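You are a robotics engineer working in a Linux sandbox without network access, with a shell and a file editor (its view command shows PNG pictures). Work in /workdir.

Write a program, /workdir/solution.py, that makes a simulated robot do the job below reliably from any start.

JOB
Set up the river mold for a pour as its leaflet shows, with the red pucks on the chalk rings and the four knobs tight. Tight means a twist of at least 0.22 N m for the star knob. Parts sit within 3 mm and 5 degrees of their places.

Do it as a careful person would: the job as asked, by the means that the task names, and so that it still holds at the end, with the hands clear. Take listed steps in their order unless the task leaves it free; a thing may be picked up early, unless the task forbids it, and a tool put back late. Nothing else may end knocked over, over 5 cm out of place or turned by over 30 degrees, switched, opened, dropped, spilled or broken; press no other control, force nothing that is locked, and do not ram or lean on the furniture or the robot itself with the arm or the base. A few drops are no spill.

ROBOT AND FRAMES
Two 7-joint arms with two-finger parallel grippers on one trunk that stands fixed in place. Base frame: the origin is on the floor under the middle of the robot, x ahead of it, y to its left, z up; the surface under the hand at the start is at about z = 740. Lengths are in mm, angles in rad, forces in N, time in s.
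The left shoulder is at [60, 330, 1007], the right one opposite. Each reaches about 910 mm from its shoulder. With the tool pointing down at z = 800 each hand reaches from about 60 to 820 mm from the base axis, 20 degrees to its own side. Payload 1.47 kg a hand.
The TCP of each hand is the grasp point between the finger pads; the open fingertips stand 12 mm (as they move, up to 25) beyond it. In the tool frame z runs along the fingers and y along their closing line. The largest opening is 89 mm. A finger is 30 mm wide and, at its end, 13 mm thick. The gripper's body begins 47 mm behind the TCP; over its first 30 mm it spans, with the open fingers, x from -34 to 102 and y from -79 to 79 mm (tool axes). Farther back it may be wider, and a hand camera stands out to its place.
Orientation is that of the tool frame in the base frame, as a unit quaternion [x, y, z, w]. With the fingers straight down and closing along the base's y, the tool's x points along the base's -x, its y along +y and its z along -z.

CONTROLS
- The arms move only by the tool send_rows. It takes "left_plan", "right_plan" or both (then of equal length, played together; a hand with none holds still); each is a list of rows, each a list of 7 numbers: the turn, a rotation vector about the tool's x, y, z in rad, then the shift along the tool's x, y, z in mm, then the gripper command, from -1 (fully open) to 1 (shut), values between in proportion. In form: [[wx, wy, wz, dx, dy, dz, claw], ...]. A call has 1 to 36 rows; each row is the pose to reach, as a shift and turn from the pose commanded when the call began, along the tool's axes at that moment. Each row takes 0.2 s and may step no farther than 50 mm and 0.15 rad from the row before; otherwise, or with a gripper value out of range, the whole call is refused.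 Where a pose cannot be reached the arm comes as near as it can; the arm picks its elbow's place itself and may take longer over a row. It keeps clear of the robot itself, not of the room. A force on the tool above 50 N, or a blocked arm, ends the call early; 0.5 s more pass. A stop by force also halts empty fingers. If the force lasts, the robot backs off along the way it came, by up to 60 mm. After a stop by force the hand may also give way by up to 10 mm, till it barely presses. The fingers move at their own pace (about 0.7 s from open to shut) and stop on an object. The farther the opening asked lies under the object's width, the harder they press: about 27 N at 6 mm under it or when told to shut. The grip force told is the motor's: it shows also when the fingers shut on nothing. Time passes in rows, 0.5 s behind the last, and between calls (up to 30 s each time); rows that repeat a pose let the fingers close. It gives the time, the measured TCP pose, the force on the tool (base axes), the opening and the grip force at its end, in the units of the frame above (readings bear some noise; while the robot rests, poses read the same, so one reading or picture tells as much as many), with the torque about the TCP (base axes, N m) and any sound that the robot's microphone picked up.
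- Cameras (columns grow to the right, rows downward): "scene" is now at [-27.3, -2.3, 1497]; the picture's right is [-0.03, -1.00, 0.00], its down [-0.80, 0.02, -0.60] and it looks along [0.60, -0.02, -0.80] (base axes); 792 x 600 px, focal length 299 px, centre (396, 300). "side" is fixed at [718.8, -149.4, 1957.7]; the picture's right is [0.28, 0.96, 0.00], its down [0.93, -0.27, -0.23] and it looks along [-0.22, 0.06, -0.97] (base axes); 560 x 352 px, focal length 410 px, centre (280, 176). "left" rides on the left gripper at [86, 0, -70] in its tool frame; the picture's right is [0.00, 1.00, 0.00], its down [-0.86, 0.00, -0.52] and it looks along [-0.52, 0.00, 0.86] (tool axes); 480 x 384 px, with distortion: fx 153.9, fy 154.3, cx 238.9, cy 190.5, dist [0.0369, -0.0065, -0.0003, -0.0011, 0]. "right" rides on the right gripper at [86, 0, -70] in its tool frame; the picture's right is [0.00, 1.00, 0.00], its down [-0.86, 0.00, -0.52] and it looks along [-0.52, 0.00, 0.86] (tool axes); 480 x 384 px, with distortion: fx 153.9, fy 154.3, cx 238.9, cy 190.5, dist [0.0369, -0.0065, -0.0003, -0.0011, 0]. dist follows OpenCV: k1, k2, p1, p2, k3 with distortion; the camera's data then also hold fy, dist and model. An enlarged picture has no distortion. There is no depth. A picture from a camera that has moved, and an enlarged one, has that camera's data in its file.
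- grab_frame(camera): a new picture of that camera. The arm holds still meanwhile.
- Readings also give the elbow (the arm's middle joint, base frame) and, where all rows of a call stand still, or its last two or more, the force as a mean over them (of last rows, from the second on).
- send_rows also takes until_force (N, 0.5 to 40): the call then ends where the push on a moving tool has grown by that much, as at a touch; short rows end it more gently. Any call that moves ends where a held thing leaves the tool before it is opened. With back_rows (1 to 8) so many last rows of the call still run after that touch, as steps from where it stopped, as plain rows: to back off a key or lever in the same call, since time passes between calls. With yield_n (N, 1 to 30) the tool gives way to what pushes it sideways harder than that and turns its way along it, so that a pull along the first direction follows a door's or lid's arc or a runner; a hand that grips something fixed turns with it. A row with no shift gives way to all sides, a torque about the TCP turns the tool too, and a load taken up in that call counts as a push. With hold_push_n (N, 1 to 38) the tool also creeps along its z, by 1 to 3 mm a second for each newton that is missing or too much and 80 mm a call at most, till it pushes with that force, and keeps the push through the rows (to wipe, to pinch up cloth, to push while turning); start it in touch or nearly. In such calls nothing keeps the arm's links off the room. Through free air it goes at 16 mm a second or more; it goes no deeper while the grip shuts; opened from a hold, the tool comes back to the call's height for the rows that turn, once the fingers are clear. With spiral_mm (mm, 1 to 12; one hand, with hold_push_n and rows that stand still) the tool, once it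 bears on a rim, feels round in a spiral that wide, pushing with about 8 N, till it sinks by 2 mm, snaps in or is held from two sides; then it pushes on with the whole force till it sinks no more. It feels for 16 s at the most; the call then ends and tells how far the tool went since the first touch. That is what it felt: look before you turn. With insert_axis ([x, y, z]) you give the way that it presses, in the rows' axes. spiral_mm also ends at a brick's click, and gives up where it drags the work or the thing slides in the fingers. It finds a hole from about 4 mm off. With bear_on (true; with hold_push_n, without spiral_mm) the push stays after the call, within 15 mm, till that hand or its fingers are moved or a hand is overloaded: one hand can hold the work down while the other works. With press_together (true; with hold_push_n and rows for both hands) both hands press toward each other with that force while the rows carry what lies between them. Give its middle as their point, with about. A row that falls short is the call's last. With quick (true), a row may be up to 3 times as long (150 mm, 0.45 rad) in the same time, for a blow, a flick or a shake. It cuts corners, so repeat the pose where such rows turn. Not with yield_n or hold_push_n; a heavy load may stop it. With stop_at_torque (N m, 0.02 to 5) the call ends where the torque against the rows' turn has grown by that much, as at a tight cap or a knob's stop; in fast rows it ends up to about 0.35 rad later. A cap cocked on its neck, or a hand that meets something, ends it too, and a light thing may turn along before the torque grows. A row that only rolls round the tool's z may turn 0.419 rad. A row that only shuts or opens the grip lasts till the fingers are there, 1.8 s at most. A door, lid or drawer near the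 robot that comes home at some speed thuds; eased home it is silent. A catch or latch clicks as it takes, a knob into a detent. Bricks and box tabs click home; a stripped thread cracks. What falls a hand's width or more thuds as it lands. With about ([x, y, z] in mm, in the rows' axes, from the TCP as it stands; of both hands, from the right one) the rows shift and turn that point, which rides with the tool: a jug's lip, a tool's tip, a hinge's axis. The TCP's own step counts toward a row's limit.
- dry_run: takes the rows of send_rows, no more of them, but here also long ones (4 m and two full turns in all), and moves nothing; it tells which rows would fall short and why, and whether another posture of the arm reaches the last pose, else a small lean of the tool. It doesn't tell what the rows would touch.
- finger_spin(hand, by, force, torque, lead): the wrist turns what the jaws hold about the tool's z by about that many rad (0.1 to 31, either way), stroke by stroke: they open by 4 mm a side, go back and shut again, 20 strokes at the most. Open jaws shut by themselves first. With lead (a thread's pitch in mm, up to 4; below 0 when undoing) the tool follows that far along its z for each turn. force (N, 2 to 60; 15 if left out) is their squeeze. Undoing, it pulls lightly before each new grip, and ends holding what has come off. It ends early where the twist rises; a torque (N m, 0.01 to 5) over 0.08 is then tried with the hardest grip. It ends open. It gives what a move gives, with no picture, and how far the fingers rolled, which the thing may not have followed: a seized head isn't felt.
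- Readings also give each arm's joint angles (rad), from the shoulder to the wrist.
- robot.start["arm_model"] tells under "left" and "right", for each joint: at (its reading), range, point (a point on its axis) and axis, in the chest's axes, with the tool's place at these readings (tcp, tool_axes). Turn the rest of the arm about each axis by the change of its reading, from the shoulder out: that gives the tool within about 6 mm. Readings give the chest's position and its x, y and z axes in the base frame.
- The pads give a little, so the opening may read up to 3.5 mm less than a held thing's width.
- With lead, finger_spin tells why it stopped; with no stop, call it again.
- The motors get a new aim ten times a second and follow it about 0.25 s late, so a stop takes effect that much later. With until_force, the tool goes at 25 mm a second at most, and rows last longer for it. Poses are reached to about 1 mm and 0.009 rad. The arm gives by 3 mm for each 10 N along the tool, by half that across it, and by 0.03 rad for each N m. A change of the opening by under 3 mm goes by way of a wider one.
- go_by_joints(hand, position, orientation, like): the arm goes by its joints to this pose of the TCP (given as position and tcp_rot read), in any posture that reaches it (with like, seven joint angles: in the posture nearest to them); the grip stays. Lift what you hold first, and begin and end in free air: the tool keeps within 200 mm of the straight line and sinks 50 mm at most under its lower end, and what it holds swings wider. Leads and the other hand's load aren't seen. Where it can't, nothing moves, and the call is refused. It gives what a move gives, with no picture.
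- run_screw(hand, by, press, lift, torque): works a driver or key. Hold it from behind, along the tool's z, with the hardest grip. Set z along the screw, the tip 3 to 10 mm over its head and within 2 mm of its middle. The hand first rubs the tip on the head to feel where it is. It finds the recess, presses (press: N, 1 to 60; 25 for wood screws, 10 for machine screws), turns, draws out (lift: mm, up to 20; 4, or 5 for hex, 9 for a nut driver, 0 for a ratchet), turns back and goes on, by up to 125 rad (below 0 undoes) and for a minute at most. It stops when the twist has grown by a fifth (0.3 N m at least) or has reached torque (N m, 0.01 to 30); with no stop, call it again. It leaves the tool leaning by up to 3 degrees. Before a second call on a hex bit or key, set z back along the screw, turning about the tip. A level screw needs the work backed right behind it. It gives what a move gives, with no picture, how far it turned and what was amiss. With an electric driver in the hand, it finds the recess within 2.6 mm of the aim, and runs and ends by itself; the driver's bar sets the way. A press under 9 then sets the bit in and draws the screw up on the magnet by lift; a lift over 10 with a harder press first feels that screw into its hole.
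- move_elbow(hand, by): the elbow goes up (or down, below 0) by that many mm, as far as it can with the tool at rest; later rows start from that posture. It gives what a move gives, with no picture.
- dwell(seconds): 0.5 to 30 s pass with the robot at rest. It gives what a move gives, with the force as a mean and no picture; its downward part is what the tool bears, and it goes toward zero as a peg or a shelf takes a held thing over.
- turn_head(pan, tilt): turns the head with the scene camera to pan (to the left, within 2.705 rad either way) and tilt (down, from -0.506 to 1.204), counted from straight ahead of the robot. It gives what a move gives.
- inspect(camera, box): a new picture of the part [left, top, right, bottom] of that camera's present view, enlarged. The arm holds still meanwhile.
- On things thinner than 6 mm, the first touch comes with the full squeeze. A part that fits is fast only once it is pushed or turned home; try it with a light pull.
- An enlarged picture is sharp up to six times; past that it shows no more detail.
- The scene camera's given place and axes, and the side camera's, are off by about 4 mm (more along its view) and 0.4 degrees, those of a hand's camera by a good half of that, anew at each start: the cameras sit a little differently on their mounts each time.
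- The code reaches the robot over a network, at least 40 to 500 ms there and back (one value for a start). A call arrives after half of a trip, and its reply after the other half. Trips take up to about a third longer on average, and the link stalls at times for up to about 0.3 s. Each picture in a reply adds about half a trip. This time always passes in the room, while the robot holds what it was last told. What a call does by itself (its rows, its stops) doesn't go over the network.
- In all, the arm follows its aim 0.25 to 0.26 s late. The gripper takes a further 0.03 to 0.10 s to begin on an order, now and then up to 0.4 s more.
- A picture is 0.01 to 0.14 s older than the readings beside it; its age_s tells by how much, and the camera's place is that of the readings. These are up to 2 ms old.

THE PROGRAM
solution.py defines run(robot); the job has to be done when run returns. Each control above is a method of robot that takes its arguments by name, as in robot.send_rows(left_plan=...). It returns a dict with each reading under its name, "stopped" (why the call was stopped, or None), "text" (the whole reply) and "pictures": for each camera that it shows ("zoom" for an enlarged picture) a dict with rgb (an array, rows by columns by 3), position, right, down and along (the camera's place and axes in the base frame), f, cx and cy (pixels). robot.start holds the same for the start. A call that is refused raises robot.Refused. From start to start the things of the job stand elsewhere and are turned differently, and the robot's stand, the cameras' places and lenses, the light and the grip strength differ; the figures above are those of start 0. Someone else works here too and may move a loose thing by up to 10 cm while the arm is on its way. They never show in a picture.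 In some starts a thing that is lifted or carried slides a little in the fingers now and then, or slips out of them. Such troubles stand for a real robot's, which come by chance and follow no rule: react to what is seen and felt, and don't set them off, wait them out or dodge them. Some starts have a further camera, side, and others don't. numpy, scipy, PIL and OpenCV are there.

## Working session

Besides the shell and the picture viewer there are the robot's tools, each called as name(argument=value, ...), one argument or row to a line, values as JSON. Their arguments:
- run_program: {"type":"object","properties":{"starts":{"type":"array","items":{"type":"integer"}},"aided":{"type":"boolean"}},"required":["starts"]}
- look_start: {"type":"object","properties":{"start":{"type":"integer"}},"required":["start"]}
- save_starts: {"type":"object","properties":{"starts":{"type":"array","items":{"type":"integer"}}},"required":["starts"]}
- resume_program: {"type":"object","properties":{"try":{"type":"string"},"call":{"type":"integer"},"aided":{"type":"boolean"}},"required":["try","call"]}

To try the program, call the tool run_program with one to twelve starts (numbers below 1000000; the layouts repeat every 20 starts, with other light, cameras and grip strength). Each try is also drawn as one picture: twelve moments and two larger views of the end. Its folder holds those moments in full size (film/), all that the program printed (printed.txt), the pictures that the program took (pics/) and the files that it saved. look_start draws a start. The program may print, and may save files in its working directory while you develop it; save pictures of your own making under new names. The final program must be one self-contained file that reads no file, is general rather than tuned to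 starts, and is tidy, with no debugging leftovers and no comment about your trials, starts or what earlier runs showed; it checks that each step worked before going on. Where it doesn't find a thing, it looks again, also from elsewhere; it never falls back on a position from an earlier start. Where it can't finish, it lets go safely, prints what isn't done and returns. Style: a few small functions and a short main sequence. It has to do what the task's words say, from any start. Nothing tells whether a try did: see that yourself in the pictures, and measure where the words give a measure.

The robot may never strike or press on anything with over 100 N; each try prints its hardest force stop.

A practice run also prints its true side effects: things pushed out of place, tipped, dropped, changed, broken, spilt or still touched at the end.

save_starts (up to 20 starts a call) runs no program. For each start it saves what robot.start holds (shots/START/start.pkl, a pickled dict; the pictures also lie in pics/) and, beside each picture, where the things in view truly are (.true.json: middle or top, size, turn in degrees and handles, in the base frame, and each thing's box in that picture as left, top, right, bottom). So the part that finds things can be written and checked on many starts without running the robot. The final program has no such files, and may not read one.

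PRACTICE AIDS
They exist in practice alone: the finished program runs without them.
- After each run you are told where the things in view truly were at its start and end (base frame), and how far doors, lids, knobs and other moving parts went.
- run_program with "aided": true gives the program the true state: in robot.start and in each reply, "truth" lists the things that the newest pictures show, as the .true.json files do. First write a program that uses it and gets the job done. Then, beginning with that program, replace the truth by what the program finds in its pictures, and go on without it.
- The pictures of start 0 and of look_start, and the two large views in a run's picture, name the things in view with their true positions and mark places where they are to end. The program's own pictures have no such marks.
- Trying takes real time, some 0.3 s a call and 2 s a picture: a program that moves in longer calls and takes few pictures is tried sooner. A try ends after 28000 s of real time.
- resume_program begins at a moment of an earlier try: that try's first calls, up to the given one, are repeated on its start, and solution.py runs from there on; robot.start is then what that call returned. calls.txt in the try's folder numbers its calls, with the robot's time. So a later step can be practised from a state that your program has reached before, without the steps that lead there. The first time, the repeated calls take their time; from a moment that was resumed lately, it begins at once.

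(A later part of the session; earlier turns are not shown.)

```bash
cd /workdir && cat solution.py | sed -n 1,420p
```

```text
"""Sets up the river mold: walls, slabs, pucks, clamp bars, knobs and level, in the leaflet's order.

Lengths are in mm and angles in rad. A pose is a 4 x 4 matrix. A part's frame lies in the middle of
its top face with x along the part; the mold's frame lies in the middle of the base plate's top face,
with y along the plate and the level's pocket toward -x.
"""
import collections
import contextlib
import functools
import itertools
import math
import random

import cv2
import numpy as np
from scipy.interpolate import PchipInterpolator
from scipy.optimize import least_squares
from scipy.spatial import cKDTree
from scipy.spatial.transform import Rotation

PI = math.pi
TABLE = 740.0
ROOMY = 25.0
UP = np.array([0.0, 0.0, 1.0])


# ---------------------------------------------------------------- poses

def pose(position=(0, 0, 0), turn=(0, 0, 0)):
    matrix = np.eye(4)
    matrix[:3, :3] = Rotation.from_rotvec(turn).as_matrix()
    matrix[:3, 3] = position
    return matrix


def flat(x=0.0, y=0.0, z=0.0, yaw=0.0):
    return pose((x, y, z), (0, 0, yaw))


def nudged(frame, step):
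    """The frame shifted by step[:3] and turned by step[3:], in its own axes."""
    return frame @ pose(step[:3], step[3:])


def offset(frame, other):
    """The step that leads from one frame to the other."""
    between = inverse(frame) @ other
    return np.r_[between[:3, 3], Rotation.from_matrix(between[:3, :3]).as_rotvec()]


def inverse(frame):
    return np.linalg.inv(frame)


def carry_points(frame, points):
    return np.asarray(points) @ frame[:3, :3].T + frame[:3, 3]


def raised(frame, by):
    return flat(z=by) @ frame


def yaw_of(frame):
    return math.atan2(frame[1, 0], frame[0, 0])


def tilt_of(frame):
    return math.acos(np.clip(frame[2, 2], -1, 1))


def wrap(angle, period=2 * PI):
    return (angle + period / 2) % period - period / 2


def norm(vectors):
    return np.linalg.norm(vectors, axis=-1)


def apart(frame, other):
    return norm(frame[:2, 3] - other[:2, 3])


def box(frame, low, high):
    """A solid: the pose of its middle and its half sizes."""
    low, high = np.array(low, float), np.array(high, float)
    return frame @ pose((low + high) / 2), np.abs(high - low) / 2


# ---------------------------------------------------------------- the kit

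def rectangle(half_x, half_y):
    return np.array([(-half_x, -half_y), (half_x, -half_y), (half_x, half_y), (-half_x, half_y)], float)


def circle(radius, x=0.0, y=0.0, count=24):
    angles = np.arange(count) * 2 * PI / count
    return np.c_[x + radius * np.cos(angles), y + radius * np.sin(angles)]


def along_outline(outline, spacing):
    """Points along a closed outline and its direction at each."""
    points, directions = [], []
    for start, end in zip(outline, np.roll(outline, -1, axis=0)):
        length = norm(end - start)
        count = max(1, round(length / spacing), 3 * (length > 10))
        points += [start + (end - start) * (i + 0.5) / count for i in range(count)]
        directions += [(end - start) / length] * count
    return np.array(points), np.array(directions)


def prism_edges(outline, depth, rounding):
    """Points on a prism's edges, each as: place, direction, the normals of its two faces, and whether it
    is rounded, so that it shows only against what lies behind it."""
    edges, size = [], np.abs(outline).max()
    for point, way in zip(*along_outline(outline, np.interp(size, (20, 160), (2, 6)))):
        outward = np.array([way[1], -way[0], 0])
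        for z, face in ((0, UP), (-depth, -UP)):
            edges.append((*(*point, z) - 0.3 * rounding * (outward + face), *way, 0, *face, *outward, rounding > 0))
    ways = np.roll(outline, -1, axis=0) - outline
    for corner, before, after in zip(outline, np.roll(ways, 1, axis=0), ways):
        is_round, turn = size < 30, np.linalg.det([before, after]) / norm(before) / norm(after)
        if turn > 0.2 and (is_round or min(norm(before), norm(after)) > 10):
            faces = [np.array([way[1], -way[0], 0]) / norm(way) for way in (before, after)]
            edges += [(*corner, -z, *UP, *faces[0], *faces[1], is_round) for z in np.arange(3, depth - 2, 4)]
    return edges


def drawn_edges(outline, z=0.0, face=UP):
    spacing = np.interp(np.ptp(outline, axis=0).max(), (40, 320), (2, 6))
    return [(*point, z, *way, 0, *face, *face, False) for point, way in zip(*along_outline(outline, spacing))]


def prism_skin(outline, depth):
    """Evenly spread points on a prism's faces, each with its normal."""
    pitch = np.interp(np.abs(outline).max(), (20, 160), (2, 5))
    grid = itertools.product(*[np.arange(side.min() + pitch / 2, side.max(), pitch) for side in outline.T])
    skin = [(x, y, z, *face) for x, y in grid if cv2.pointPolygonTest(np.float32(outline), (x, y), False) > 0
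            for z, face in ((0, UP), (-depth, -UP))]
    return skin + [(*point, -z, way[1], -way[0], 0) for point, way in zip(*along_outline(outline, pitch))
                   for z in np.arange(pitch / 2, depth, pitch)]


class Shape:
    """A prism, with its colours (the top's first) and the points of its edges that a camera may see."""

    def __init__(self, name, outline, height, colours, stands_out, period, marks=(), spots=(), side=None, rounding=0.0):
        self.name, self.outline, self.height, self.period = name, np.array(outline, float), height, period
        self.colours, self.stands_out = np.reshape(colours, (-1, 3)), np.array(stands_out, np.float32)
        self.half, self.side = np.abs(self.outline).max(axis=0), side or height
        self.is_long, self.reach = self.half[0] > 30, math.hypot(*self.half, height)
        self.levers = np.maximum((height / 2, self.half[0], self.half[0]), self.half[1])
        self.middle = pose((0, 0, -height / 2))
        self.spots = np.array(spots, float).reshape(-1, 2)
        rim, ways = along_outline(self.outline, 1.0)
        self.rim, self.outward = cKDTree(rim), ways[:, ::-1] * (1, -1)
        self.edges = np.array(sum(marks, prism_edges(self.outline, self.side, rounding)), float)
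        self.skin = np.array(prism_skin(self.outline, self.side))
        self.points, self.ways = self.edges[:, :3], self.edges[:, 3:6]

    def shown_from(self, eye, chosen=slice(None)):
        """Which edge points show to a camera at that place in the shape's frame."""
        edges = self.edges[chosen]
        rays = eye[..., None, :] - edges[:, :3]
        a, b = [np.einsum("...ij,ij->...i", rays, face) / norm(rays) for face in (edges[:, 6:9], edges[:, 9:12])]
        return (np.maximum(a, b) > 0.03) & ~((edges[:, 12] > 0) & (np.minimum(a, b) > 0.1))

    def corners(self, frame, margin=0.0):
        x, y = self.half + margin
        return carry_points(frame, list(itertools.product((-x, x), (-y, y), (margin, -self.height - margin))))

    def flipped(self, frame):
        """The pose with top and bottom exchanged."""
        return frame @ pose((0, 0, -self.side), (0, PI, 0))

    def solid(self, frame):
        return box(frame, (*-self.half, -self.height), (*self.half, 0))

    def clearance(self, frame, points):
        """How far the points keep from the shape."""
        local = carry_points(inverse(frame @ self.middle), points)
        local = local[(np.abs(local) < np.r_[self.half, self.height / 2] + ROOMY).all(axis=1)]
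        beside, nearest = self.rim.query(local[:, :2])
        beside *= np.sign(((local[:, :2] - self.rim.data[nearest]) * self.outward[nearest]).sum(axis=1))
        return np.maximum(beside, np.abs(local[:, 2]) - self.height / 2).min(initial=ROOMY)


def long_wall_outline():
    notched = [(155, 6), (142.6, 6), (142.6, 2), (129.4, 2), (129.4, 6)]
    return [(-155, -6), (155, -6)] + notched + [(-x, y) for x, y in reversed(notched)]


def slab_outline():
    widths = {-129: 44.2, -100: 42.2, -75: 38.3, -44: 33.4, -20: 36.8, 0: 43.4, 22: 46.7,
              52: 46.0, 80: 46.6, 100: 43.2, 129: 35.0}
    x = np.linspace(129, -129, 44)
    live_edge = np.c_[x, PchipInterpolator(list(widths), list(widths.values()))(x) - 23.4]
    return [(-129, -23.4), (129, -23.4), *live_edge]


def knob_outline():
    angles = np.arange(40) * 2 * PI / 40
    return (14.9 + 2.5 * np.sin(5 * angles))[:, None] * np.c_[np.cos(angles), np.sin(angles)]


def groove_outline():
    quarter = [(72.6, 155.6), (59.4, 155.6), (59.4, 142.6)]
    half = quarter + [(-x, y) for x, y in reversed(quarter)]
    return np.array(half + [(-x, -y) for x, y in half])


BRIGHT, REDDISH = (0.33, 0.33, 0.33), (1.5, -1.5, 0)
PLATE = Shape("base plate", rectangle(112, 168), 19, (1, 1, 1), BRIGHT, 2 * PI, side=18,
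              marks=map(drawn_edges, [groove_outline(), rectangle(59.4, 129.4), circle(13.6, -93)]))
LONG_WALL = Shape("long wall", long_wall_outline(), 44, (1.1, 1.1, 1.1), BRIGHT, 2 * PI,
                  spots=[(x, 4) for x in (-139, -136, -133, 133, 136, 139)])
SHORT_WALL = Shape("short wall", rectangle(63.5, 6), 44, (1.1, 1.1, 1.1), BRIGHT, PI)
SLAB = Shape("slab", slab_outline(), 22, (0.51, 0.38, 0.3), REDDISH, 2 * PI,
             marks=[drawn_edges(circle(r, x, -8.3)) for x in (-75, 75) for r in (13.9, 15.3)],
             spots=[circle(14.6, x, -8.3) for x in (-75, 75)])
PUCK = Shape("puck", circle(13.1), 22, [(0.86, 0.28, 0.26), (0.5, 0.11, 0.1)], REDDISH, 0, rounding=1.5)
BAR = Shape("clamp bar", rectangle(106, 13), 16, (0.91, 0.77, 0.6), (1, 0, -0.3), PI,
            marks=[drawn_edges(circle(5, x, count=12), *face) for x in (-90, 90) for face in ((0, UP), (-16, -UP))],
            spots=[circle(2, x) for x in (-90, 90)])
KNOB = Shape("knob", knob_outline(), 20, [(0.19, 0.2, 0.19), (0.6, 0.42, 0.15)], (0, -1.5, 0), 2 * PI / 5, side=10,
             marks=[drawn_edges(circle(5, count=16)), *[drawn_edges(circle(r), -20, -UP) for r in (4, 8.5)]])
KNOB.skin = np.vstack([KNOB.skin, np.array(prism_skin(circle(8.5), 10)) - (0, 0, 10, 0, 0, 0)])
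LEVEL = Shape("level", circle(13.1), 15, [(0.94, 0.98, 0.33), (0.85, 0.72, 0.15)], (0.6, 0.6, -1.2), 0, rounding=1.5,
              marks=[drawn_edges(circle(r)) for r in (4.9, 5.5)], spots=circle(2))
STUD = Shape("stud", circle(4, count=12), 72.5, (0.8, 0.8, 0.8), BRIGHT, 0)
NUT = Shape("nut", circle(7.5, count=12), 44, (0.8, 0.8, 0.8), BRIGHT, 0)
LEAFLET_FOOT = Shape("leaflet", rectangle(210, 12), 1, (1, 1, 1), BRIGHT, PI)
WALLS = (LONG_WALL, SHORT_WALL)
TWO_FACED = (*WALLS, PUCK, BAR)
KIT = {LONG_WALL: 2, SHORT_WALL: 2, SLAB: 2, PUCK: 4, BAR: 2, KNOB: 4, LEVEL: 1}


# ---------------------------------------------------------------- seeing

class Picture:
    """An enlarged (undistorted) picture; frame is its camera's pose, with x right, y down and z along."""

    def __init__(self, data, mount=np.eye(4), white=(210, 210, 210)):
        self.given, self.arm_solids = np.eye(4), []
        self.given[:3, :3] = Rotation.from_matrix(np.c_[data["right"], data["down"], data["along"]]).as_matrix()
        self.given[:3, 3] = data["position"]
        self.frame = self.given @ mount
        self.f, self.centre = data["f"], np.array([data["cx"], data["cy"]], float)
        self.size = np.array(data["rgb"].shape[1::-1])
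        self.image = cv2.GaussianBlur(data["rgb"].astype(np.float32), (0, 0), 0.8) / np.float32(white)

    def project(self, points):
        local = carry_points(inverse(self.frame), points)
        return self.centre + self.f * local[..., :2] / np.maximum(local[..., 2:], 1e-3)

    def holds(self, pixels, margin=3):
        return ((pixels > margin) & (pixels < self.size - margin)).all(axis=-1)

    def colours(self, pixels):
        pixels = np.clip(pixels - 0.5, -9, 9999).astype(np.float32)
        return cv2.remap(self.image, pixels[..., 0], pixels[..., 1], cv2.INTER_LINEAR, borderMode=cv2.BORDER_REPLICATE)

    def sees(self, points, solids):
        """Which points lie in the picture with none of the solids before them."""
        seen = self.holds(self.project(points))
        for frame, half in (*solids, *self.arm_solids):
            into = inverse(frame)
            start = carry_points(into, points)
            ray = carry_points(into, self.frame[:3, 3]) - start + 1e-9
            first, second = (-half - start) / ray, (half - start) / ray
            enters = np.maximum(np.minimum(first, second).max(axis=1), 1.5 / norm(ray))
            leaves = np.maximum(first, second).min(axis=1)
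            seen &= (enters > leaves) | (leaves > 1)
        return seen


def edge_profiles(shape, frame, pictures, solids, reach):
    """For each visible edge point: how a step of the frame moves it across its edge (in pixels), the
    contrast found across that edge, and the size of a pixel there."""
    slopes, profiles, pixel_sizes = [np.zeros((0, 6))], [np.zeros((0, 2 * reach + 1))], [np.zeros(0)]
    for picture in pictures:
        eye = carry_points(inverse(frame), picture.frame[:3, 3])
        keep = shape.shown_from(eye) & picture.sees(carry_points(frame, shape.points), solids)
        if not keep.any():
            continue
        points = shape.points[keep]
        pixels = picture.project(carry_points(frame, points))
        along = picture.project(carry_points(frame, points + 0.1 * shape.ways[keep])) - pixels
        along /= norm(along)[:, None] + 1e-9
        across = along[:, ::-1] * (1, -1)
        moved = [picture.project(carry_points(nudged(frame, step), points)) for step in np.eye(6) * 1e-4]
        slopes.append(((np.array(moved) - pixels) * across).sum(axis=2).T / 1e-4)
        line = pixels[:, None] + across[:, None] * np.arange(-reach - 1, reach + 2)[:, None]
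        colours = sum(picture.colours(line + k * along[:, None]) for k in (-1.5, 0, 1.5)) / 3
        profiles.append(norm(colours[:, 2:] - colours[:, :-2]) / np.sqrt(norm(colours[:, 1:-1]) + 0.1))
        pixel_sizes.append(norm(points - eye) / picture.f)
    return np.vstack(slopes), np.vstack(profiles), np.concatenate(pixel_sizes)


def edge_peaks(profiles):
    """The strength (0 to 1) of the edges in contrast profiles, and where exactly they lie."""
    left, middle, right = profiles[:, :-2], profiles[:, 1:-1], profiles[:, 2:]
    is_peak = (middle >= left) & (middle > right) & (middle > 0.015)
    shift = 0.5 * (left - right) / np.minimum(left - 2 * middle + right, -1e-9)
    return is_peak * middle / (middle + 0.08), np.arange(middle.shape[1]) - middle.shape[1] // 2 + shift * is_peak


def best_step(slopes, strength, spread):
    """The step within the spread that puts the most edge points on edges, searched coarse to fine."""
    best, width = np.zeros(6), 2.0 * spread
    gain = np.sqrt((slopes ** 2).mean(axis=0))
    rows, middle = np.arange(len(slopes)), strength.shape[1] // 2
    for _ in range(3):
        axes = np.argsort(-width * gain)[:3]
        counts = np.zeros(6, int)
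        counts[axes] = np.minimum(np.ceil(width * gain)[axes], 7)
        pitch = width / np.maximum(counts, 1)
        steps = best + np.array(list(itertools.product(*[range(-n, n + 1) for n in counts]))) * pitch
        soft = strength.copy()
        tolerance = max(1, round(0.7 * (pitch * gain).max()))
        for _ in range(tolerance):
            beside = np.maximum(np.roll(soft, 1, axis=1), np.roll(soft, -1, axis=1))
            soft = np.maximum(soft, beside * 0.6 ** (1 / tolerance))
        columns = np.clip(np.rint(steps @ slopes.T).astype(int) + middle, 0, 2 * middle)
        score = soft[rows, columns].mean(axis=1) - 0.004 * ((steps / spread) ** 2).sum(axis=1)
        best, width = steps[score.argmax()], np.where(counts > 0, 1.5 * pitch, width)
        if (width * gain).max() < 2:
            break
    return best


def fit(shape, guess, spread, pictures, solids=()):
    """The pose near the guess at which the shape's edges match the pictures, and the share that does.
    The spread tells, for each of the frame's shifts and turns, how far off the guess may be."""
    spread, frame = np.array(spread, float), guess
    slopes = edge_profiles(shape, frame, pictures, solids, 1)[0]
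    if len(slopes) < 10:
        return guess, 0.0
    reach = int(min(2.5 * np.percentile(norm(slopes * spread), 90) + 4, 150))
    slopes, profiles, _ = edge_profiles(shape, frame, pictures, solids, reach)
    frame = nudged(frame, best_step(slopes, edge_peaks(profiles)[0], spread))
    for window in (2.5, 1.5, 1.0, 0.8):
        slopes, profiles, pixel_sizes = edge_profiles(shape, frame, pictures, solids, 8)
        if len(slopes) < 10:
            return guess, 0.0
        strength, places = edge_peaks(profiles)
        scale = window * np.maximum(1, 0.3 / pixel_sizes)[:, None]
        weights = strength / (1 + (places / scale) ** 2) ** 2
        rows, chosen = np.arange(len(slopes)), weights.argmax(axis=1)
        weights, misses = weights[rows, chosen], places[rows, chosen]
        trusted = slopes.T * weights * np.minimum(1, pixel_sizes / 0.5) ** 2
        pull = trusted @ misses + offset(frame, guess) / spread ** 2
        frame = nudged(frame, np.linalg.solve(trusted @ slopes + np.diag(spread ** -2), pull))
    telling = slopes[:, :2] ** 2 * pixel_sizes[:, None] ** 2 + 0.01
    return frame, (np.minimum(weights / 0.3, 1) @ telling / telling.sum(axis=0)).prod() ** 0.5


def fit_plate(guess, pictures):
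    """Fits the base plate from several starts, since its many parallel edges can be taken for each other."""
    starts = [flat(x, y, z) @ guess for x in (0, -11, 11) for y, z in ((0, 0), (-11, 0), (11, 0), (0, -10), (0, 10))]
    fits = [fit(PLATE, start, (4, 4, 4, 0.005, 0.005, 0.015), pictures) for start in starts]
    return fit(PLATE, max(fits, key=lambda entry: entry[1])[0], (1.5, 1.5, 1.5, 0.005, 0.005, 0.005), pictures)


def colour_match(colour, colours, shading=0.35):
    """From 0 to 1: how like the colour the colours are."""
    ratio = np.log((colours + 0.08) / (colour + 0.08))
    shade = ratio.mean(axis=-1)
    return np.exp(-(shade / shading) ** 2 - (norm(ratio - shade[..., None]) / 0.3) ** 2)


def top_colours(shape, frame, pictures, solids=()):
    rim, ways = along_outline(shape.outline, 8)
    points = carry_points(frame, np.c_[rim + 4.5 * ways[:, ::-1] * (-1, 1), np.zeros(len(rim))])
    return np.vstack([p.colours(p.project(points)[None])[0][p.sees(points, solids)] for p in pictures])


def plan_view(pictures, area, z, pitch):
    """The pictures laid out on the plane at height z, with x down the rows and y along the columns."""
    x, y = np.meshgrid(np.arange(*area[0], pitch), np.arange(*area[1], pitch), indexing="ij")
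    points = np.stack([x, y, np.full_like(x, z)], axis=-1)
    view, best = np.zeros(points.shape, np.float32), np.full(x.shape, -np.inf)
    for picture in pictures:
        pixels = picture.project(points)
        depth = np.minimum(pixels, picture.size - pixels).min(axis=-1)
        view[depth > best] = picture.colours(pixels)[depth > best]
        best = np.maximum(best, depth)
    return view


def candidates(shape, pictures, area, z):
    """Level poses with the top at height z at which the shape's outline and colour show best."""
    pitch = 2.0 if shape.half.max() > 30 else 1.0
    size = int(norm(shape.half) / pitch) + 2
    area = np.array(area, float) + np.array([-size, size]) * pitch
    view = plan_view(pictures, area, z, pitch)
    relief = cv2.GaussianBlur(view @ shape.stands_out, (0, 0), 0.7)
    slope = np.stack(np.gradient(relief), axis=-1)
    slope = cv2.GaussianBlur(slope / (norm(slope)[..., None] + 0.04), (0, 0), 0.7)
    features = np.dstack([slope, colour_match(shape.colours[0], view)]).astype(np.float32)
    rim, ways = along_outline(shape.outline, pitch)
    inward = ways[:, ::-1] * (-1, 1)
    period = PI if shape is LONG_WALL else shape.period
    scores, yaws = 0.0, 0.0
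    for yaw in np.arange(0, period or 1e-3, 2.5 * pitch / norm(shape.half)):
        turn = flat(yaw=yaw)[:2, :2]
        template = np.zeros((2 * size + 1, 2 * size + 1, 3), np.float32)
        for depth, values in ((0, np.c_[inward @ turn.T, np.zeros(len(rim))]), (4.5, (0, 0, 0.4))):
            cells = np.rint((rim + depth * inward) @ turn.T / pitch).astype(int) + size
            np.add.at(template, tuple(cells.T), np.divide(values, len(rim)))
        score = cv2.matchTemplate(features, template, cv2.TM_CCORR)
        scores, yaws = np.maximum(scores, score), np.where(score > scores, yaw, yaws)
    tops = np.argwhere((scores == cv2.dilate(scores, np.ones((11, 11)))) & (scores > 0.4))
    tops = sorted(map(tuple, tops), key=lambda cell: -scores[cell])
    return [flat(*(area[:, 0] + (np.array(cell) + size) * pitch), z, yaws[cell]) for cell in tops]


def spot_contrast(shape, frame, pictures, solids):
    """How much the shape's notches, holes or rings stand out from its top."""
    points = carry_points(frame, np.c_[shape.spots, np.zeros(len(shape.spots))])
    spots = np.vstack([p.colours(p.project(points)[None])[0][p.sees(points, solids)] for p in pictures])
```

```bash
cd /workdir && sed -n 640,1000p solution.py
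```

```text
class Arm:
    def __init__(self, robot, side):
        self.robot, self.side = robot, side
        self.sign = 1 if side == "left" else -1
        self.shoulder = np.array([60.0, 330.0 * self.sign, 1007.0])
        self.camera = Camera(robot, side)
        self.opening, self.parked, self.task = OPEN, False, None
        self.read(robot.start)

    def read(self, reply):
        self.pose = pose(reply[self.side + "_position"], Rotation.from_quat(reply[self.side + "_tcp_rot"]).as_rotvec())
        self.width = reply[self.side + "_width"]
        self.elbow = np.array(reply[self.side + "_elbow"])
        self.stopped = reply["stopped"]

    @property
    def is_holding(self):
        return self.opening == 0 and self.width > 5

    def rows(self, steps, **options):
        claw = float(np.clip(1 - 2 * self.opening / OPEN, -1, 1))
        plan = [[*map(float, step[3:]), *map(float, step[:3]), claw] for step in steps]
        self.read(self.robot.send_rows(**{self.side + "_plan": plan}, **options))

    def move(self, target, pace=25.0, **options):
        """Goes straight to the target; tells whether it got there without a stop."""
        step = offset(self.pose, target)
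        count = min(int(max(norm(step[:3]) / pace, norm(step[3:]) / 0.1)) + 1, 36)
        self.rows([step * (i + 1) / count for i in range(count)], **options)
        return not self.stopped

    def open_to(self, opening):
        self.opening = opening
        self.rows([np.zeros(6)])

    def posture(self, target, slack=10.0):
        """The joint angles, with the elbow on top, that reach the target; None if it is out of reach."""
        axis = target[:3, 2]
        toward = target[:3, 3] - WRIST_DROP * axis - self.shoulder
        azimuth = math.atan2(toward[1], toward[0])
        radial = np.array([math.cos(azimuth), math.sin(azimuth), 0])
        ahead = radial - (radial @ axis) * axis
        wrist = toward - WRIST_SIDE * ahead / norm(ahead)
        span = norm(wrist)
        roll = math.atan2(target[:3, 1] @ ahead, target[:3, 0] @ ahead)
        if not 200 < span < UPPER_ARM + FOREARM - slack or abs(roll) > PI - 0.2:
            return None
        lift = math.acos((UPPER_ARM ** 2 + span ** 2 - FOREARM ** 2) / (2 * UPPER_ARM * span))
        bend = math.acos((span ** 2 - UPPER_ARM ** 2 - FOREARM ** 2) / (2 * UPPER_ARM * FOREARM))
        shoulder, elbow = math.atan2(wrist @ radial, wrist[2]) - lift - 0.177, bend + 0.4
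        return np.array([-self.sign * azimuth, shoulder, 0, elbow, 0,
                         PI - shoulder - elbow - math.asin(axis @ radial), self.sign * roll])

    def drawn_in(self, target):
        """The target, moved toward the shoulder and turned as far as it takes to reach it."""
        inward = (self.shoulder - target[:3, 3]) * (1, 1, 0)
        for distance, turn in itertools.product(range(0, 400, 3), (0, 0.1, -0.1, 0.25)):
            nearer = pose(inward / norm(inward) * distance) @ target @ flat(yaw=turn)
            if self.posture(nearer, 8) is not None:
                return nearer
        raise Trouble("a place is out of reach")

    def between(self, start, end, share):
        """A pose on the arc round the shoulder from start to end; it arches upward if the tool's lean changes."""
        ends = []
        for frame in (start, end):
            x, y, z = frame[:3, 3] - self.shoulder
            local = flat(yaw=-math.atan2(y, x)) @ frame
            tilt = Rotation.align_vectors([local[:3, 2]], [-UP])[0].as_rotvec()
            ends.append(np.array([math.atan2(y, x), math.hypot(x, y), z, yaw_of(pose(turn=-tilt) @ local), *tilt]))
        azimuth, radius, z, yaw, *tilt = ends[0] + share * (ends[1] - ends[0])
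        z += min(100, 130 * abs(tilt_of(start) - tilt_of(end))) * math.sin(PI * share)
        return flat(*self.shoulder, azimuth) @ pose((radius, 0, z), tilt) @ pointing_down((0, 0, 0), yaw)

    def swing(self, target):
        """Goes to the target by the joints, in legs, from and to free air."""
        start, self.parked = self.pose, False
        legs = int(norm(target[:3, 3] - start[:3, 3]) / 450 + abs(tilt_of(start) - tilt_of(target)) / 0.4) + 1
        for leg in range(legs):
            goal = self.drawn_in(self.between(start, target, (leg + 1) / legs))
            try:
                self.read(self.robot.go_by_joints(hand=self.side, position=goal[:3, 3].tolist(),
                                                  orientation=Rotation.from_matrix(goal[:3, :3]).as_quat().tolist(),
                                                  like=self.posture(goal, 0).tolist()))
            except self.robot.Refused:
                if self.move(self.drawn_in(self.between(start, target, (leg + 0.5) / legs))):
                    self.move(goal)
            if self.stopped:
                return False
        return True

    def look(self, points):
        picture = self.camera.shoot(self.pose @ HAND_CAMERA, points)
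        self.pose = picture.given @ inverse(HAND_CAMERA)
        picture.arm_solids = self.solids()
        return picture

    def solids(self):
        """What the arm hides from a camera."""
        wrist = carry_points(self.pose, (0, 0, -WRIST_DROP))
        forearm = pose(self.elbow, Rotation.align_vectors([wrist - self.elbow], [UP])[0].as_rotvec())
        return [box(self.pose, *corners) for corners in hand_boxes(self.width)] + [
            box(forearm, (-55, -55, -50), (55, 55, norm(wrist - self.elbow) + 30))]


# ---------------------------------------------------------------- the bench

WORK_AREA = ((250, 900), (-780, 620))
SEARCH_SITES = np.array([(x, y) for x in (400, 660) for y in (-560, -280, 0, 280, 500)], float)
STUDS = [(x, y) for y in (75, -75) for x in (90, -90)]
SAFE_Z = TABLE + 123
SURE, CERTAIN = 0.6, 0.75


class Part:
    def __init__(self, shape, frame):
        self.shape, self.frame, self.is_seated = shape, frame, False

    def corners(self, margin=0.0):
        return self.shape.corners(self.frame, margin)

    @property
    def has_toppled(self):
        return tilt_of(self.frame) > (0.7 if self.shape.is_long else 0.1)

    @property
    def is_overturned(self):
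        return tilt_of(self.frame) > 2.2


class Bench:
    """What is known of the mold and of the parts, and the ways to look at them."""

    def __init__(self, robot):
        self.robot = robot
        self.arms = [Arm(robot, "left"), Arm(robot, "right")]
        self.head, self.head_frame = Camera(robot, "scene"), None
        self.plate, self.studs, self.leaflet, self.parts = None, [], None, []
        self.last_seen, self.setbacks = collections.defaultdict(list), collections.Counter()

    @property
    def mold(self):
        return self.plate.frame

    def things(self, but=None):
        return [thing for thing in (self.plate, *self.studs, *self.parts) if thing is not but]

    def solids(self, but=None):
        return [thing.shape.solid(thing.frame) for thing in self.things(but)]

    def clearance(self, points, but=None):
        """How far the points keep from the things on the table and from the leaning leaflet."""
        low, high = points.min(axis=0) - ROOMY, points.max(axis=0) + ROOMY
        near = [thing for thing in self.things(but)
                if norm(np.clip(thing.frame[:3, 3], low, high) - thing.frame[:3, 3]) < thing.shape.reach]
        return min([thing.shape.clearance(thing.frame, points) for thing in near] + [self.off_leaflet(points).min()])

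    def off_leaflet(self, points):
        """How far each point keeps from the leaflet."""
        if self.leaflet is None:
            return np.full(len(points), ROOMY)
        along, behind, above = carry_points(inverse(self.leaflet), points).T
        return np.maximum(np.abs(along) - 215, 0.5 * above - 0.87 * (behind + 22)).clip(max=ROOMY)

    def aloft(self, tool, load=()):
        """The tool's pose straight above, where the hand and its load (points in its frame) clear everything."""
        points = np.vstack([hand_points(18), *load])
        return raised(tool, max(0, SAFE_Z - carry_points(tool, points)[:, 2].min()))

    def way_is_clear(self, arm, start, end, load=()):
        """Whether the arm can swing from start to end, and keeps off the leaflet."""
        points = np.vstack([hand_points(60), *load])
        try:
            way = [arm.drawn_in(arm.between(start, end, share)) for share in np.linspace(0.1, 0.9, 9)]
        except Trouble:
            return False
        return all(self.off_leaflet(carry_points(tool, points)).min() > 15 for tool in way)

    def way_round(self, arm, end, load):
        """The poses that lead to the end round the mold rather than over it, if there is such a way."""
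        def corner(x, y, share):
            tool = arm.between(arm.pose, end, share)
            old, new = tool[:3, 3] - arm.shoulder, carry_points(self.mold, (x, y, 0)) - arm.shoulder
            turned = flat(yaw=math.atan2(new[1], new[0]) - math.atan2(old[1], old[0])) @ tool
            turned[:2, 3] = (arm.shoulder + new)[:2]
            return turned

        def length(way):
            legs = list(zip([arm.pose, *way], way))
            if not all(arm.posture(tool) is not None for tool in way[:-1]) or not all(
                    self.way_is_clear(arm, *leg, load) for leg in legs):
                return math.inf
            line = np.array([arm.between(*leg, share)[:3, 3] for leg in legs for share in np.linspace(0, 1, 16)])
            is_over = (np.abs(carry_points(inverse(self.mold), line)[1:, :2]) < (66, 142)).all(axis=1)
            return norm(np.diff(line, axis=0)) @ (1 + 15 * is_over)

        corners = list(itertools.product((120, -120), (190, -190)))
        return min([[end]] + [[corner(x, y, 0.5), end] for x, y in corners]
                   + [[corner(x, y, 0.3), corner(-x, y, 0.7), end] for x, y in corners], key=length)

    def rise(self, arm, load=()):
        """Lifts the hand till it and its load are clear of everything; tells whether nothing stopped it."""
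        top = self.aloft(arm.pose, load)
        height = top[2, 3] - arm.pose[2, 3]
        if height < 3:
            return True
        if arm.posture(top, 8) is None and height > 50 and not arm.move(raised(arm.pose, 45)):
            return False
        return arm.move(arm.drawn_in(top))

    def park(self, *arms):
        for arm in arms or self.arms:
            if not arm.parked and not arm.task:
                self.rise(arm)
                arm.parked = arm.swing(pointing_down((250, 560 * arm.sign, 1000), 0))

    def head_view(self, points):
        picture = self.head.shoot(self.head_frame, points)
        picture.frame, picture.arm_solids = self.head_frame, [solid for arm in self.arms for solid in arm.solids()]
        return picture

    def look_around(self, site, radius):
        """Pictures of a site on the table from two sides with a hand camera, and with the head."""
        points = [(site[0] + x, site[1] + y, TABLE + 20) for x, y in circle(radius, count=8)]
        arm, other = sorted(self.arms, key=lambda arm: norm(arm.shoulder[:2] - site[:2]))
        self.park(other)
        self.rise(arm)
        pictures = []
        for turn in (PI / 2, -PI / 2):
            x, y = site[:2] - arm.shoulder[:2]
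            arm.swing(pointing_down((*site[:2], TABLE + 240), math.atan2(y, x) + turn))
            pictures.append(arm.look(points))
            if norm(site[:2] - self.mold[:2, 3]) < 100 < radius:
                self.register(arm, pictures[-1:])
        self.park(arm)
        return pictures + [self.head_view(points)]

    def survey_views(self):
        self.park()
        (x0, x1), (y0, y1) = WORK_AREA
        return [self.head_view(list(itertools.product((x0, x1), (y - 30, y + (y1 - y0) / 3 + 30), (TABLE, TABLE + 45))))
                for y in np.linspace(y0, y1, 4)[:-1]]

    def find_plate(self):
        """Finds the base plate with the head, turning it further if need be."""
        for pan in (-0.1, 0.2, -0.4):
            self.robot.turn_head(pan=pan, tilt=0.93)
            self.head_frame = Picture(self.robot.grab_frame(camera="scene")["pictures"]["scene"]).given
            pictures = self.survey_views()
            guesses = candidates(PLATE, pictures, ((330, 720), (-400, 300)), TABLE + PLATE.height)[:3]
            fits = [fit_plate(guess @ flat(yaw=yaw), pictures) for guess in guesses for yaw in (0, PI)]
            frame, share = max(fits, key=lambda entry: entry[1], default=(None, 0))
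            if share > CERTAIN:
                self.plate = Part(PLATE, flat(*frame[:2, 3], TABLE + PLATE.height, yaw_of(frame)))
                self.head_frame = self.mold @ inverse(frame) @ self.head_frame
                return
        raise Trouble("the base plate is not to be seen")

    def plate_views(self, arm):
        """The hand camera's given pose and the plate as seen from it, with the wrist turned four ways."""
        views = []
        toward = self.mold[:3, 3] - arm.shoulder
        for turn in (2.4, 0.8, -0.8, -2.4):
            yaw = math.atan2(toward[1], toward[0]) + turn
            arm.swing(pointing_down(self.mold[:3, 3] + (0, 0, 150), yaw))
            picture = arm.look(self.plate.corners(15))
            frame, share = fit_plate(self.mold, [picture])
            if share > CERTAIN:
                views.append((picture.given, inverse(picture.frame) @ frame))
                white = np.median(top_colours(PLATE, frame, [picture]), axis=0) * arm.camera.white
        if len(views) < 3:
            raise Trouble(f"the {arm.side} hand camera does not show the base plate")
        arm.camera.white = white
        self.park(arm)
        return views

    def calibrate(self):
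        """Works out where the plate truly is and how the cameras sit on their mounts."""
        views = [self.plate_views(arm) for arm in self.arms]
        reading, mounting = np.repeat([0.5, 0.0015], 3), np.repeat([2.0, 0.0035], 3)

        def misses(x):
            mold = self.mold @ flat(x[0], x[1], 0, x[2])
            return np.concatenate([offset(nudged(given, mount), mold @ inverse(seen)) / reading
                                   for mount, own in zip((x[3:9], x[9:]), views) for given, seen in own]
                                  + [x[3:9] / mounting, x[9:] / mounting])

        x = least_squares(misses, np.zeros(15), x_scale=np.r_[1, 1, 0.003, mounting, mounting]).x
        shift = self.mold @ flat(x[0], x[1], 0, x[2]) @ inverse(self.mold)
        self.plate.frame, self.head_frame = shift @ self.mold, shift @ self.head_frame
        for arm, mount in zip(self.arms, (x[3:9], x[9:])):
            arm.camera.mount = nudged(np.eye(4), mount)
        self.studs = [Part(shape, self.mold @ flat(x, y, shape.height)) for x, y in STUDS for shape in (STUD, NUT)]
        picture = self.head_view(self.plate.corners(25))
        frame, share = fit(PLATE, self.mold, (2, 2, 4, 0.01, 0.01, 0.005), [picture], self.solids(self.plate))
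        picture.frame = self.head_frame = self.mold @ inverse(frame) @ picture.frame
        if share < CERTAIN:
            raise Trouble("the head camera does not show the base plate")
        self.head.white = np.median(top_colours(PLATE, self.mold, [picture]), axis=0) * self.head.white

    def is_free(self, shape, frame, but=None, room=-3):
        """Whether a part could be there with that much room beside it."""
        points, outward = carry_points(frame, shape.skin[:, :3]), shape.skin[:, 3:] @ frame[:3, :3].T
        sides = (points[:, 2] > points[:, 2].min() + 3) & (np.abs(outward[:, 2]) < 0.5)
        return all(self.clearance((points + by * outward)[sides], but) > 0 for by in np.arange(room, -4, -7))

    def search(self, shape, pictures, area):
        """The poses, best first, of unknown parts of this shape that stand on the table or where one was last."""
        solids, found, count = self.solids(), [], self.missing(shape)
        guesses = self.last_seen[shape][-1:] + candidates(shape, pictures, area, TABLE + shape.height)
        guesses = (guess for guess in guesses if self.is_free(shape, guess))
        for guess in itertools.islice(guesses, count + 6):
            frame, share = settle(shape, guess, pictures, solids)
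            if shape is LONG_WALL:
                side = max((frame, frame @ flat(yaw=PI)), key=lambda way: spot_contrast(shape, way, pictures, solids))
                frame, share = settle(shape, side, pictures, solids)
            found.append((likeness(shape, frame, share, pictures, solids), frame))
        return [frame for sureness, frame in sorted(found, key=lambda entry: -entry[0]) if sureness > SURE]

    def survey(self):
        """Looks over the mold and the table: forgets the parts that have gone, and adds those that stand about."""
        close = self.look_around(self.mold[:2, 3], 190) if any(part.is_seated for part in self.parts) else []
        pictures = self.survey_views()
        if self.leaflet is None:
            x, y = self.mold[:2, 3]
            feet = candidates(LEAFLET_FOOT, pictures, ((x + 200, x + 420), (y - 250, y + 250)), TABLE)
            self.leaflet = next((foot @ flat(yaw=PI) for foot in feet if abs(yaw_of(foot) - PI / 2) < 0.4), None)
        for part in [part for part in self.parts if not (part.is_seated and part.shape in (BAR, KNOB, LEVEL))]:
            self.review(part, close if part.is_seated else pictures)
        for shape in KIT:
            self.add_standing(shape, pictures, WORK_AREA)

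    def review(self, part, pictures):
        """Notes it if the pictures show that a part has been moved, or that a long wall leans in its groove."""
        shape, solids = part.shape, self.solids(part)
        rim = carry_points(part.frame, np.c_[shape.rim.data, np.zeros(shape.rim.n)])
        if np.any([picture.sees(rim, solids) for picture in pictures], axis=0).mean() < 0.7:
            return
        leans = (0, 0.1, 0.19, 0.36) if shape is LONG_WALL and part.is_seated else (0,)
        guesses = [part.frame @ pose((0, 0, -shape.height), (lean, 0, 0)) @ flat(z=shape.height) for lean in leans]
        frame, share = max((settle(shape, guess, pictures, solids) for guess in guesses), key=lambda entry: entry[1])
        sureness = share if part.has_toppled else likeness(shape, frame, share, pictures, solids)
        shift = offset(part.frame, frame)[:3] * ((0, 1, 0) if shape in WALLS and part.is_seated else 1)
        if sureness < (0.3 if part.is_seated or tilt_of(part.frame) > 0.1 else 0.5):
            self.forget(part)
        elif share > SURE and norm(shift) > 2.5:
            part.frame, part.is_seated = frame, False

    def forget(self, part):
        self.parts = [other for other in self.parts if other is not part]
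        self.last_seen[part.shape].append(part.frame)

    def loose(self, shape):
        return [part for part in self.parts if part.shape is shape and not part.is_seated]

    def missing(self, shape):
        return KIT[shape] - sum(part.shape is shape for part in self.parts)

    def add_standing(self, shape, pictures, area):
        """Adds the parts that stand about. A round one that was lost gets a closer look: it may lie on its side."""
        for frame in self.search(shape, pictures, area) if self.missing(shape) else ():
```

```bash
cd /workdir && grep -n "way_round" solution.py; sed -n '/^def way_round/,/^def /p' solution.py; cat dev/p.py; sed -n 560,760p runs/037_start142/calls.txt | awk '{printf "%s:%s:%s  ", $1,$2,$4}'
```

```text
818:    def way_round(self, arm, end, load):
1460:    for tool in bench.way_round(arm, above, load) if goes_round else [above]:
"""p.py run first_call last_call | run c1,c2,...: montage of the zoom pictures of these calls"""
import sys,glob,cv2,numpy as np
d=glob.glob(f'/workdir/runs/{sys.argv[1]}*')[0]
calls=[l.split() for l in open(d+'/calls.txt')]
insp=[int(c[0]) for c in calls if c[3]=='inspect']
ps=sorted(glob.glob(d+'/pics/*zoom.png'), key=lambda p:int(p.split('/')[-1].split('_')[0]))
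off=len(insp)-len(ps); print(len(insp),len(ps))
want=[int(a) for a in sys.argv[2].split(',')] if len(sys.argv)==3 else range(int(sys.argv[2]),int(sys.argv[3])+1)
ims=[]
for c,p in zip(insp[off:],ps):
    if c in want:
        i=cv2.imread(p); i=cv2.resize(i,(i.shape[1]*320//i.shape[0],320),interpolation=cv2.INTER_AREA); cv2.putText(i,f'{c} {p.split("/")[-1][:-9]}',(4,16),0,.55,(0,255,255),2); ims.append(i)
rows=[[]];W=2000
for i in ims:
    if sum(x.shape[1] for x in rows[-1])+i.shape[1]>W and rows[-1]: rows.append([])
    rows[-1].append(i)
rows=[np.hstack(r) for r in rows]; W=max(r.shape[1] for r in rows)
cv2.imwrite('/workdir/dev/a.png',np.vstack([np.pad(r,((0,0),(0,W-r.shape[1]),(0,0))) for r in rows]))
560:876.9:inspect  561:879.4:go_by_joints  562:881.5:go_by_joints  563:881.6:inspect  564:881.8:inspect  565:882.0:inspect  566:882.2:inspect  567:889.2:go_by_joints  568:890.2:send_rows  569:890.3:inspect  570:895.1:send_rows  571:895.2:inspect  572:896.1:send_rows  573:897.5:send_rows  574:898.5:send_rows  575:899.9:send_rows  576:901.3:send_rows  577:903.4:go_by_joints  578:905.1:go_by_joints  579:905.2:inspect  580:905.4:inspect  581:905.7:inspect  582:908.9:send_rows  583:909.0:inspect  584:909.2:inspect  585:909.6:inspect  586:910.8:send_rows  587:913.1:send_rows  588:913.2:inspect  589:913.3:inspect  590:913.7:inspect  591:915.4:send_rows  592:916.8:send_rows  593:917.6:send_rows  594:917.7:inspect  595:917.9:inspect  596:918.3:inspect  597:920.6:send_rows  598:923.2:go_by_joints  599:925.0:send_rows  600:925.0:inspect  601:929.8:send_rows  602:929.9:inspect  603:931.0:send_rows  604:932.4:send_rows  605:933.6:send_rows  606:935.0:send_rows  607:936.5:send_rows  608:938.6:go_by_joints  609:940.8:go_by_joints  610:941.0:inspect  611:941.1:inspect  612:941.4:inspect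  613:944.6:send_rows  614:944.7:inspect  615:944.9:inspect  616:945.2:inspect  617:946.4:send_rows  618:948.7:send_rows  619:948.8:inspect  620:949.0:inspect  621:949.3:inspect  622:950.7:send_rows  623:952.1:send_rows  624:953.1:send_rows  625:953.3:inspect  626:953.4:inspect  627:953.7:inspect  628:961.2:send_rows  629:963.7:go_by_joints  630:966.2:go_by_joints  631:968.9:go_by_joints  632:970.8:go_by_joints  633:972.6:send_rows  634:972.7:inspect  635:977.2:send_rows  636:977.3:inspect  637:978.5:send_rows  638:980.0:send_rows  639:981.0:send_rows  640:982.4:send_rows  641:983.8:send_rows  642:985.6:go_by_joints  643:987.5:go_by_joints  644:989.9:go_by_joints  645:990.0:inspect  646:990.1:inspect  647:990.5:inspect  648:993.2:send_rows  649:993.4:inspect  650:993.6:inspect  651:994.0:inspect  652:995.1:send_rows  653:996.7:send_rows  654:996.8:inspect  655:997.0:inspect  656:997.3:inspect  657:1061.0:finger_spin  658:1121.5:finger_spin  659:1146.0:finger_spin  660:1147.1:send_rows  661:1148.5:send_rows  662:1149.3:send_rows  663:1149.4:inspect  664:1149.6:inspect  665:1149.9:inspect  666:1155.9:go_by_joints  667:1157.8:go_by_joints  668:1160.1:go_by_joints  669:1161.7:go_by_joints  670:1163.5:send_rows  671:1163.6:inspect  672:1168.2:send_rows  673:1168.3:inspect  674:1169.4:send_rows  675:1170.9:send_rows  676:1172.1:send_rows  677:1173.5:send_rows  678:1175.1:send_rows  679:1176.8:go_by_joints  680:1176.9:inspect  681:1177.1:inspect  682:1177.5:inspect  683:1179.5:send_rows  684:1179.6:inspect  685:1179.7:inspect  686:1180.0:inspect  687:1181.3:send_rows  688:1183.0:send_rows  689:1183.1:inspect  690:1183.2:inspect  691:1183.6:inspect  692:1247.8:finger_spin  693:1309.1:finger_spin  694:1343.7:finger_spin  695:1344.7:send_rows  696:1346.1:send_rows  697:1346.9:send_rows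  698:1347.0:inspect  699:1347.1:inspect  700:1347.5:inspect  701:1353.4:go_by_joints  702:1355.7:go_by_joints  703:1357.4:go_by_joints  704:1359.3:go_by_joints  705:1360.4:send_rows  706:1360.5:inspect  707:1365.0:send_rows  708:1365.2:inspect  709:1366.3:send_rows  710:1367.7:send_rows  711:1369.2:send_rows  712:1370.6:send_rows  713:1372.0:send_rows  714:1373.8:go_by_joints  715:1376.0:go_by_joints  716:1377.2:send_rows  717:1378.7:send_rows  718:1379.7:send_rows  719:1382.1:go_by_joints  720:1383.9:go_by_joints  721:1386.3:go_by_joints  722:1386.4:inspect  723:1391.6:go_by_joints  724:1391.7:inspect  725:1394.2:go_by_joints  726:1396.4:go_by_joints  727:1396.5:inspect  728:1396.7:inspect  729:1396.9:inspect  730:1397.0:inspect  731:1407.1:go_by_joints  732:1407.2:inspect  733:1411.6:go_by_joints  734:1411.7:inspect  735:1414.2:go_by_joints  736:1414.3:inspect  737:1446.6:go_by_joints  738:1449.0:go_by_joints  739:1449.0:inspect  740:1453.4:go_by_joints  741:1453.5:inspect  742:1455.8:go_by_joints  743:1457.4:go_by_joints  744:1457.5:inspect  745:1491.9:go_by_joints  746:1492.0:inspect  747:1496.3:go_by_joints  748:1496.4:inspect  749:1498.6:go_by_joints  750:1498.7:inspect  751:1531.1:go_by_joints  752:1533.3:go_by_joints  753:1533.3:inspect  754:1537.8:go_by_joints  755:1537.9:inspect  756:1539.4:go_by_joints  757:1541.2:go_by_joints  758:1541.3:inspect  759:1573.6:go_by_joints  760:1575.8:go_by_joints  
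```

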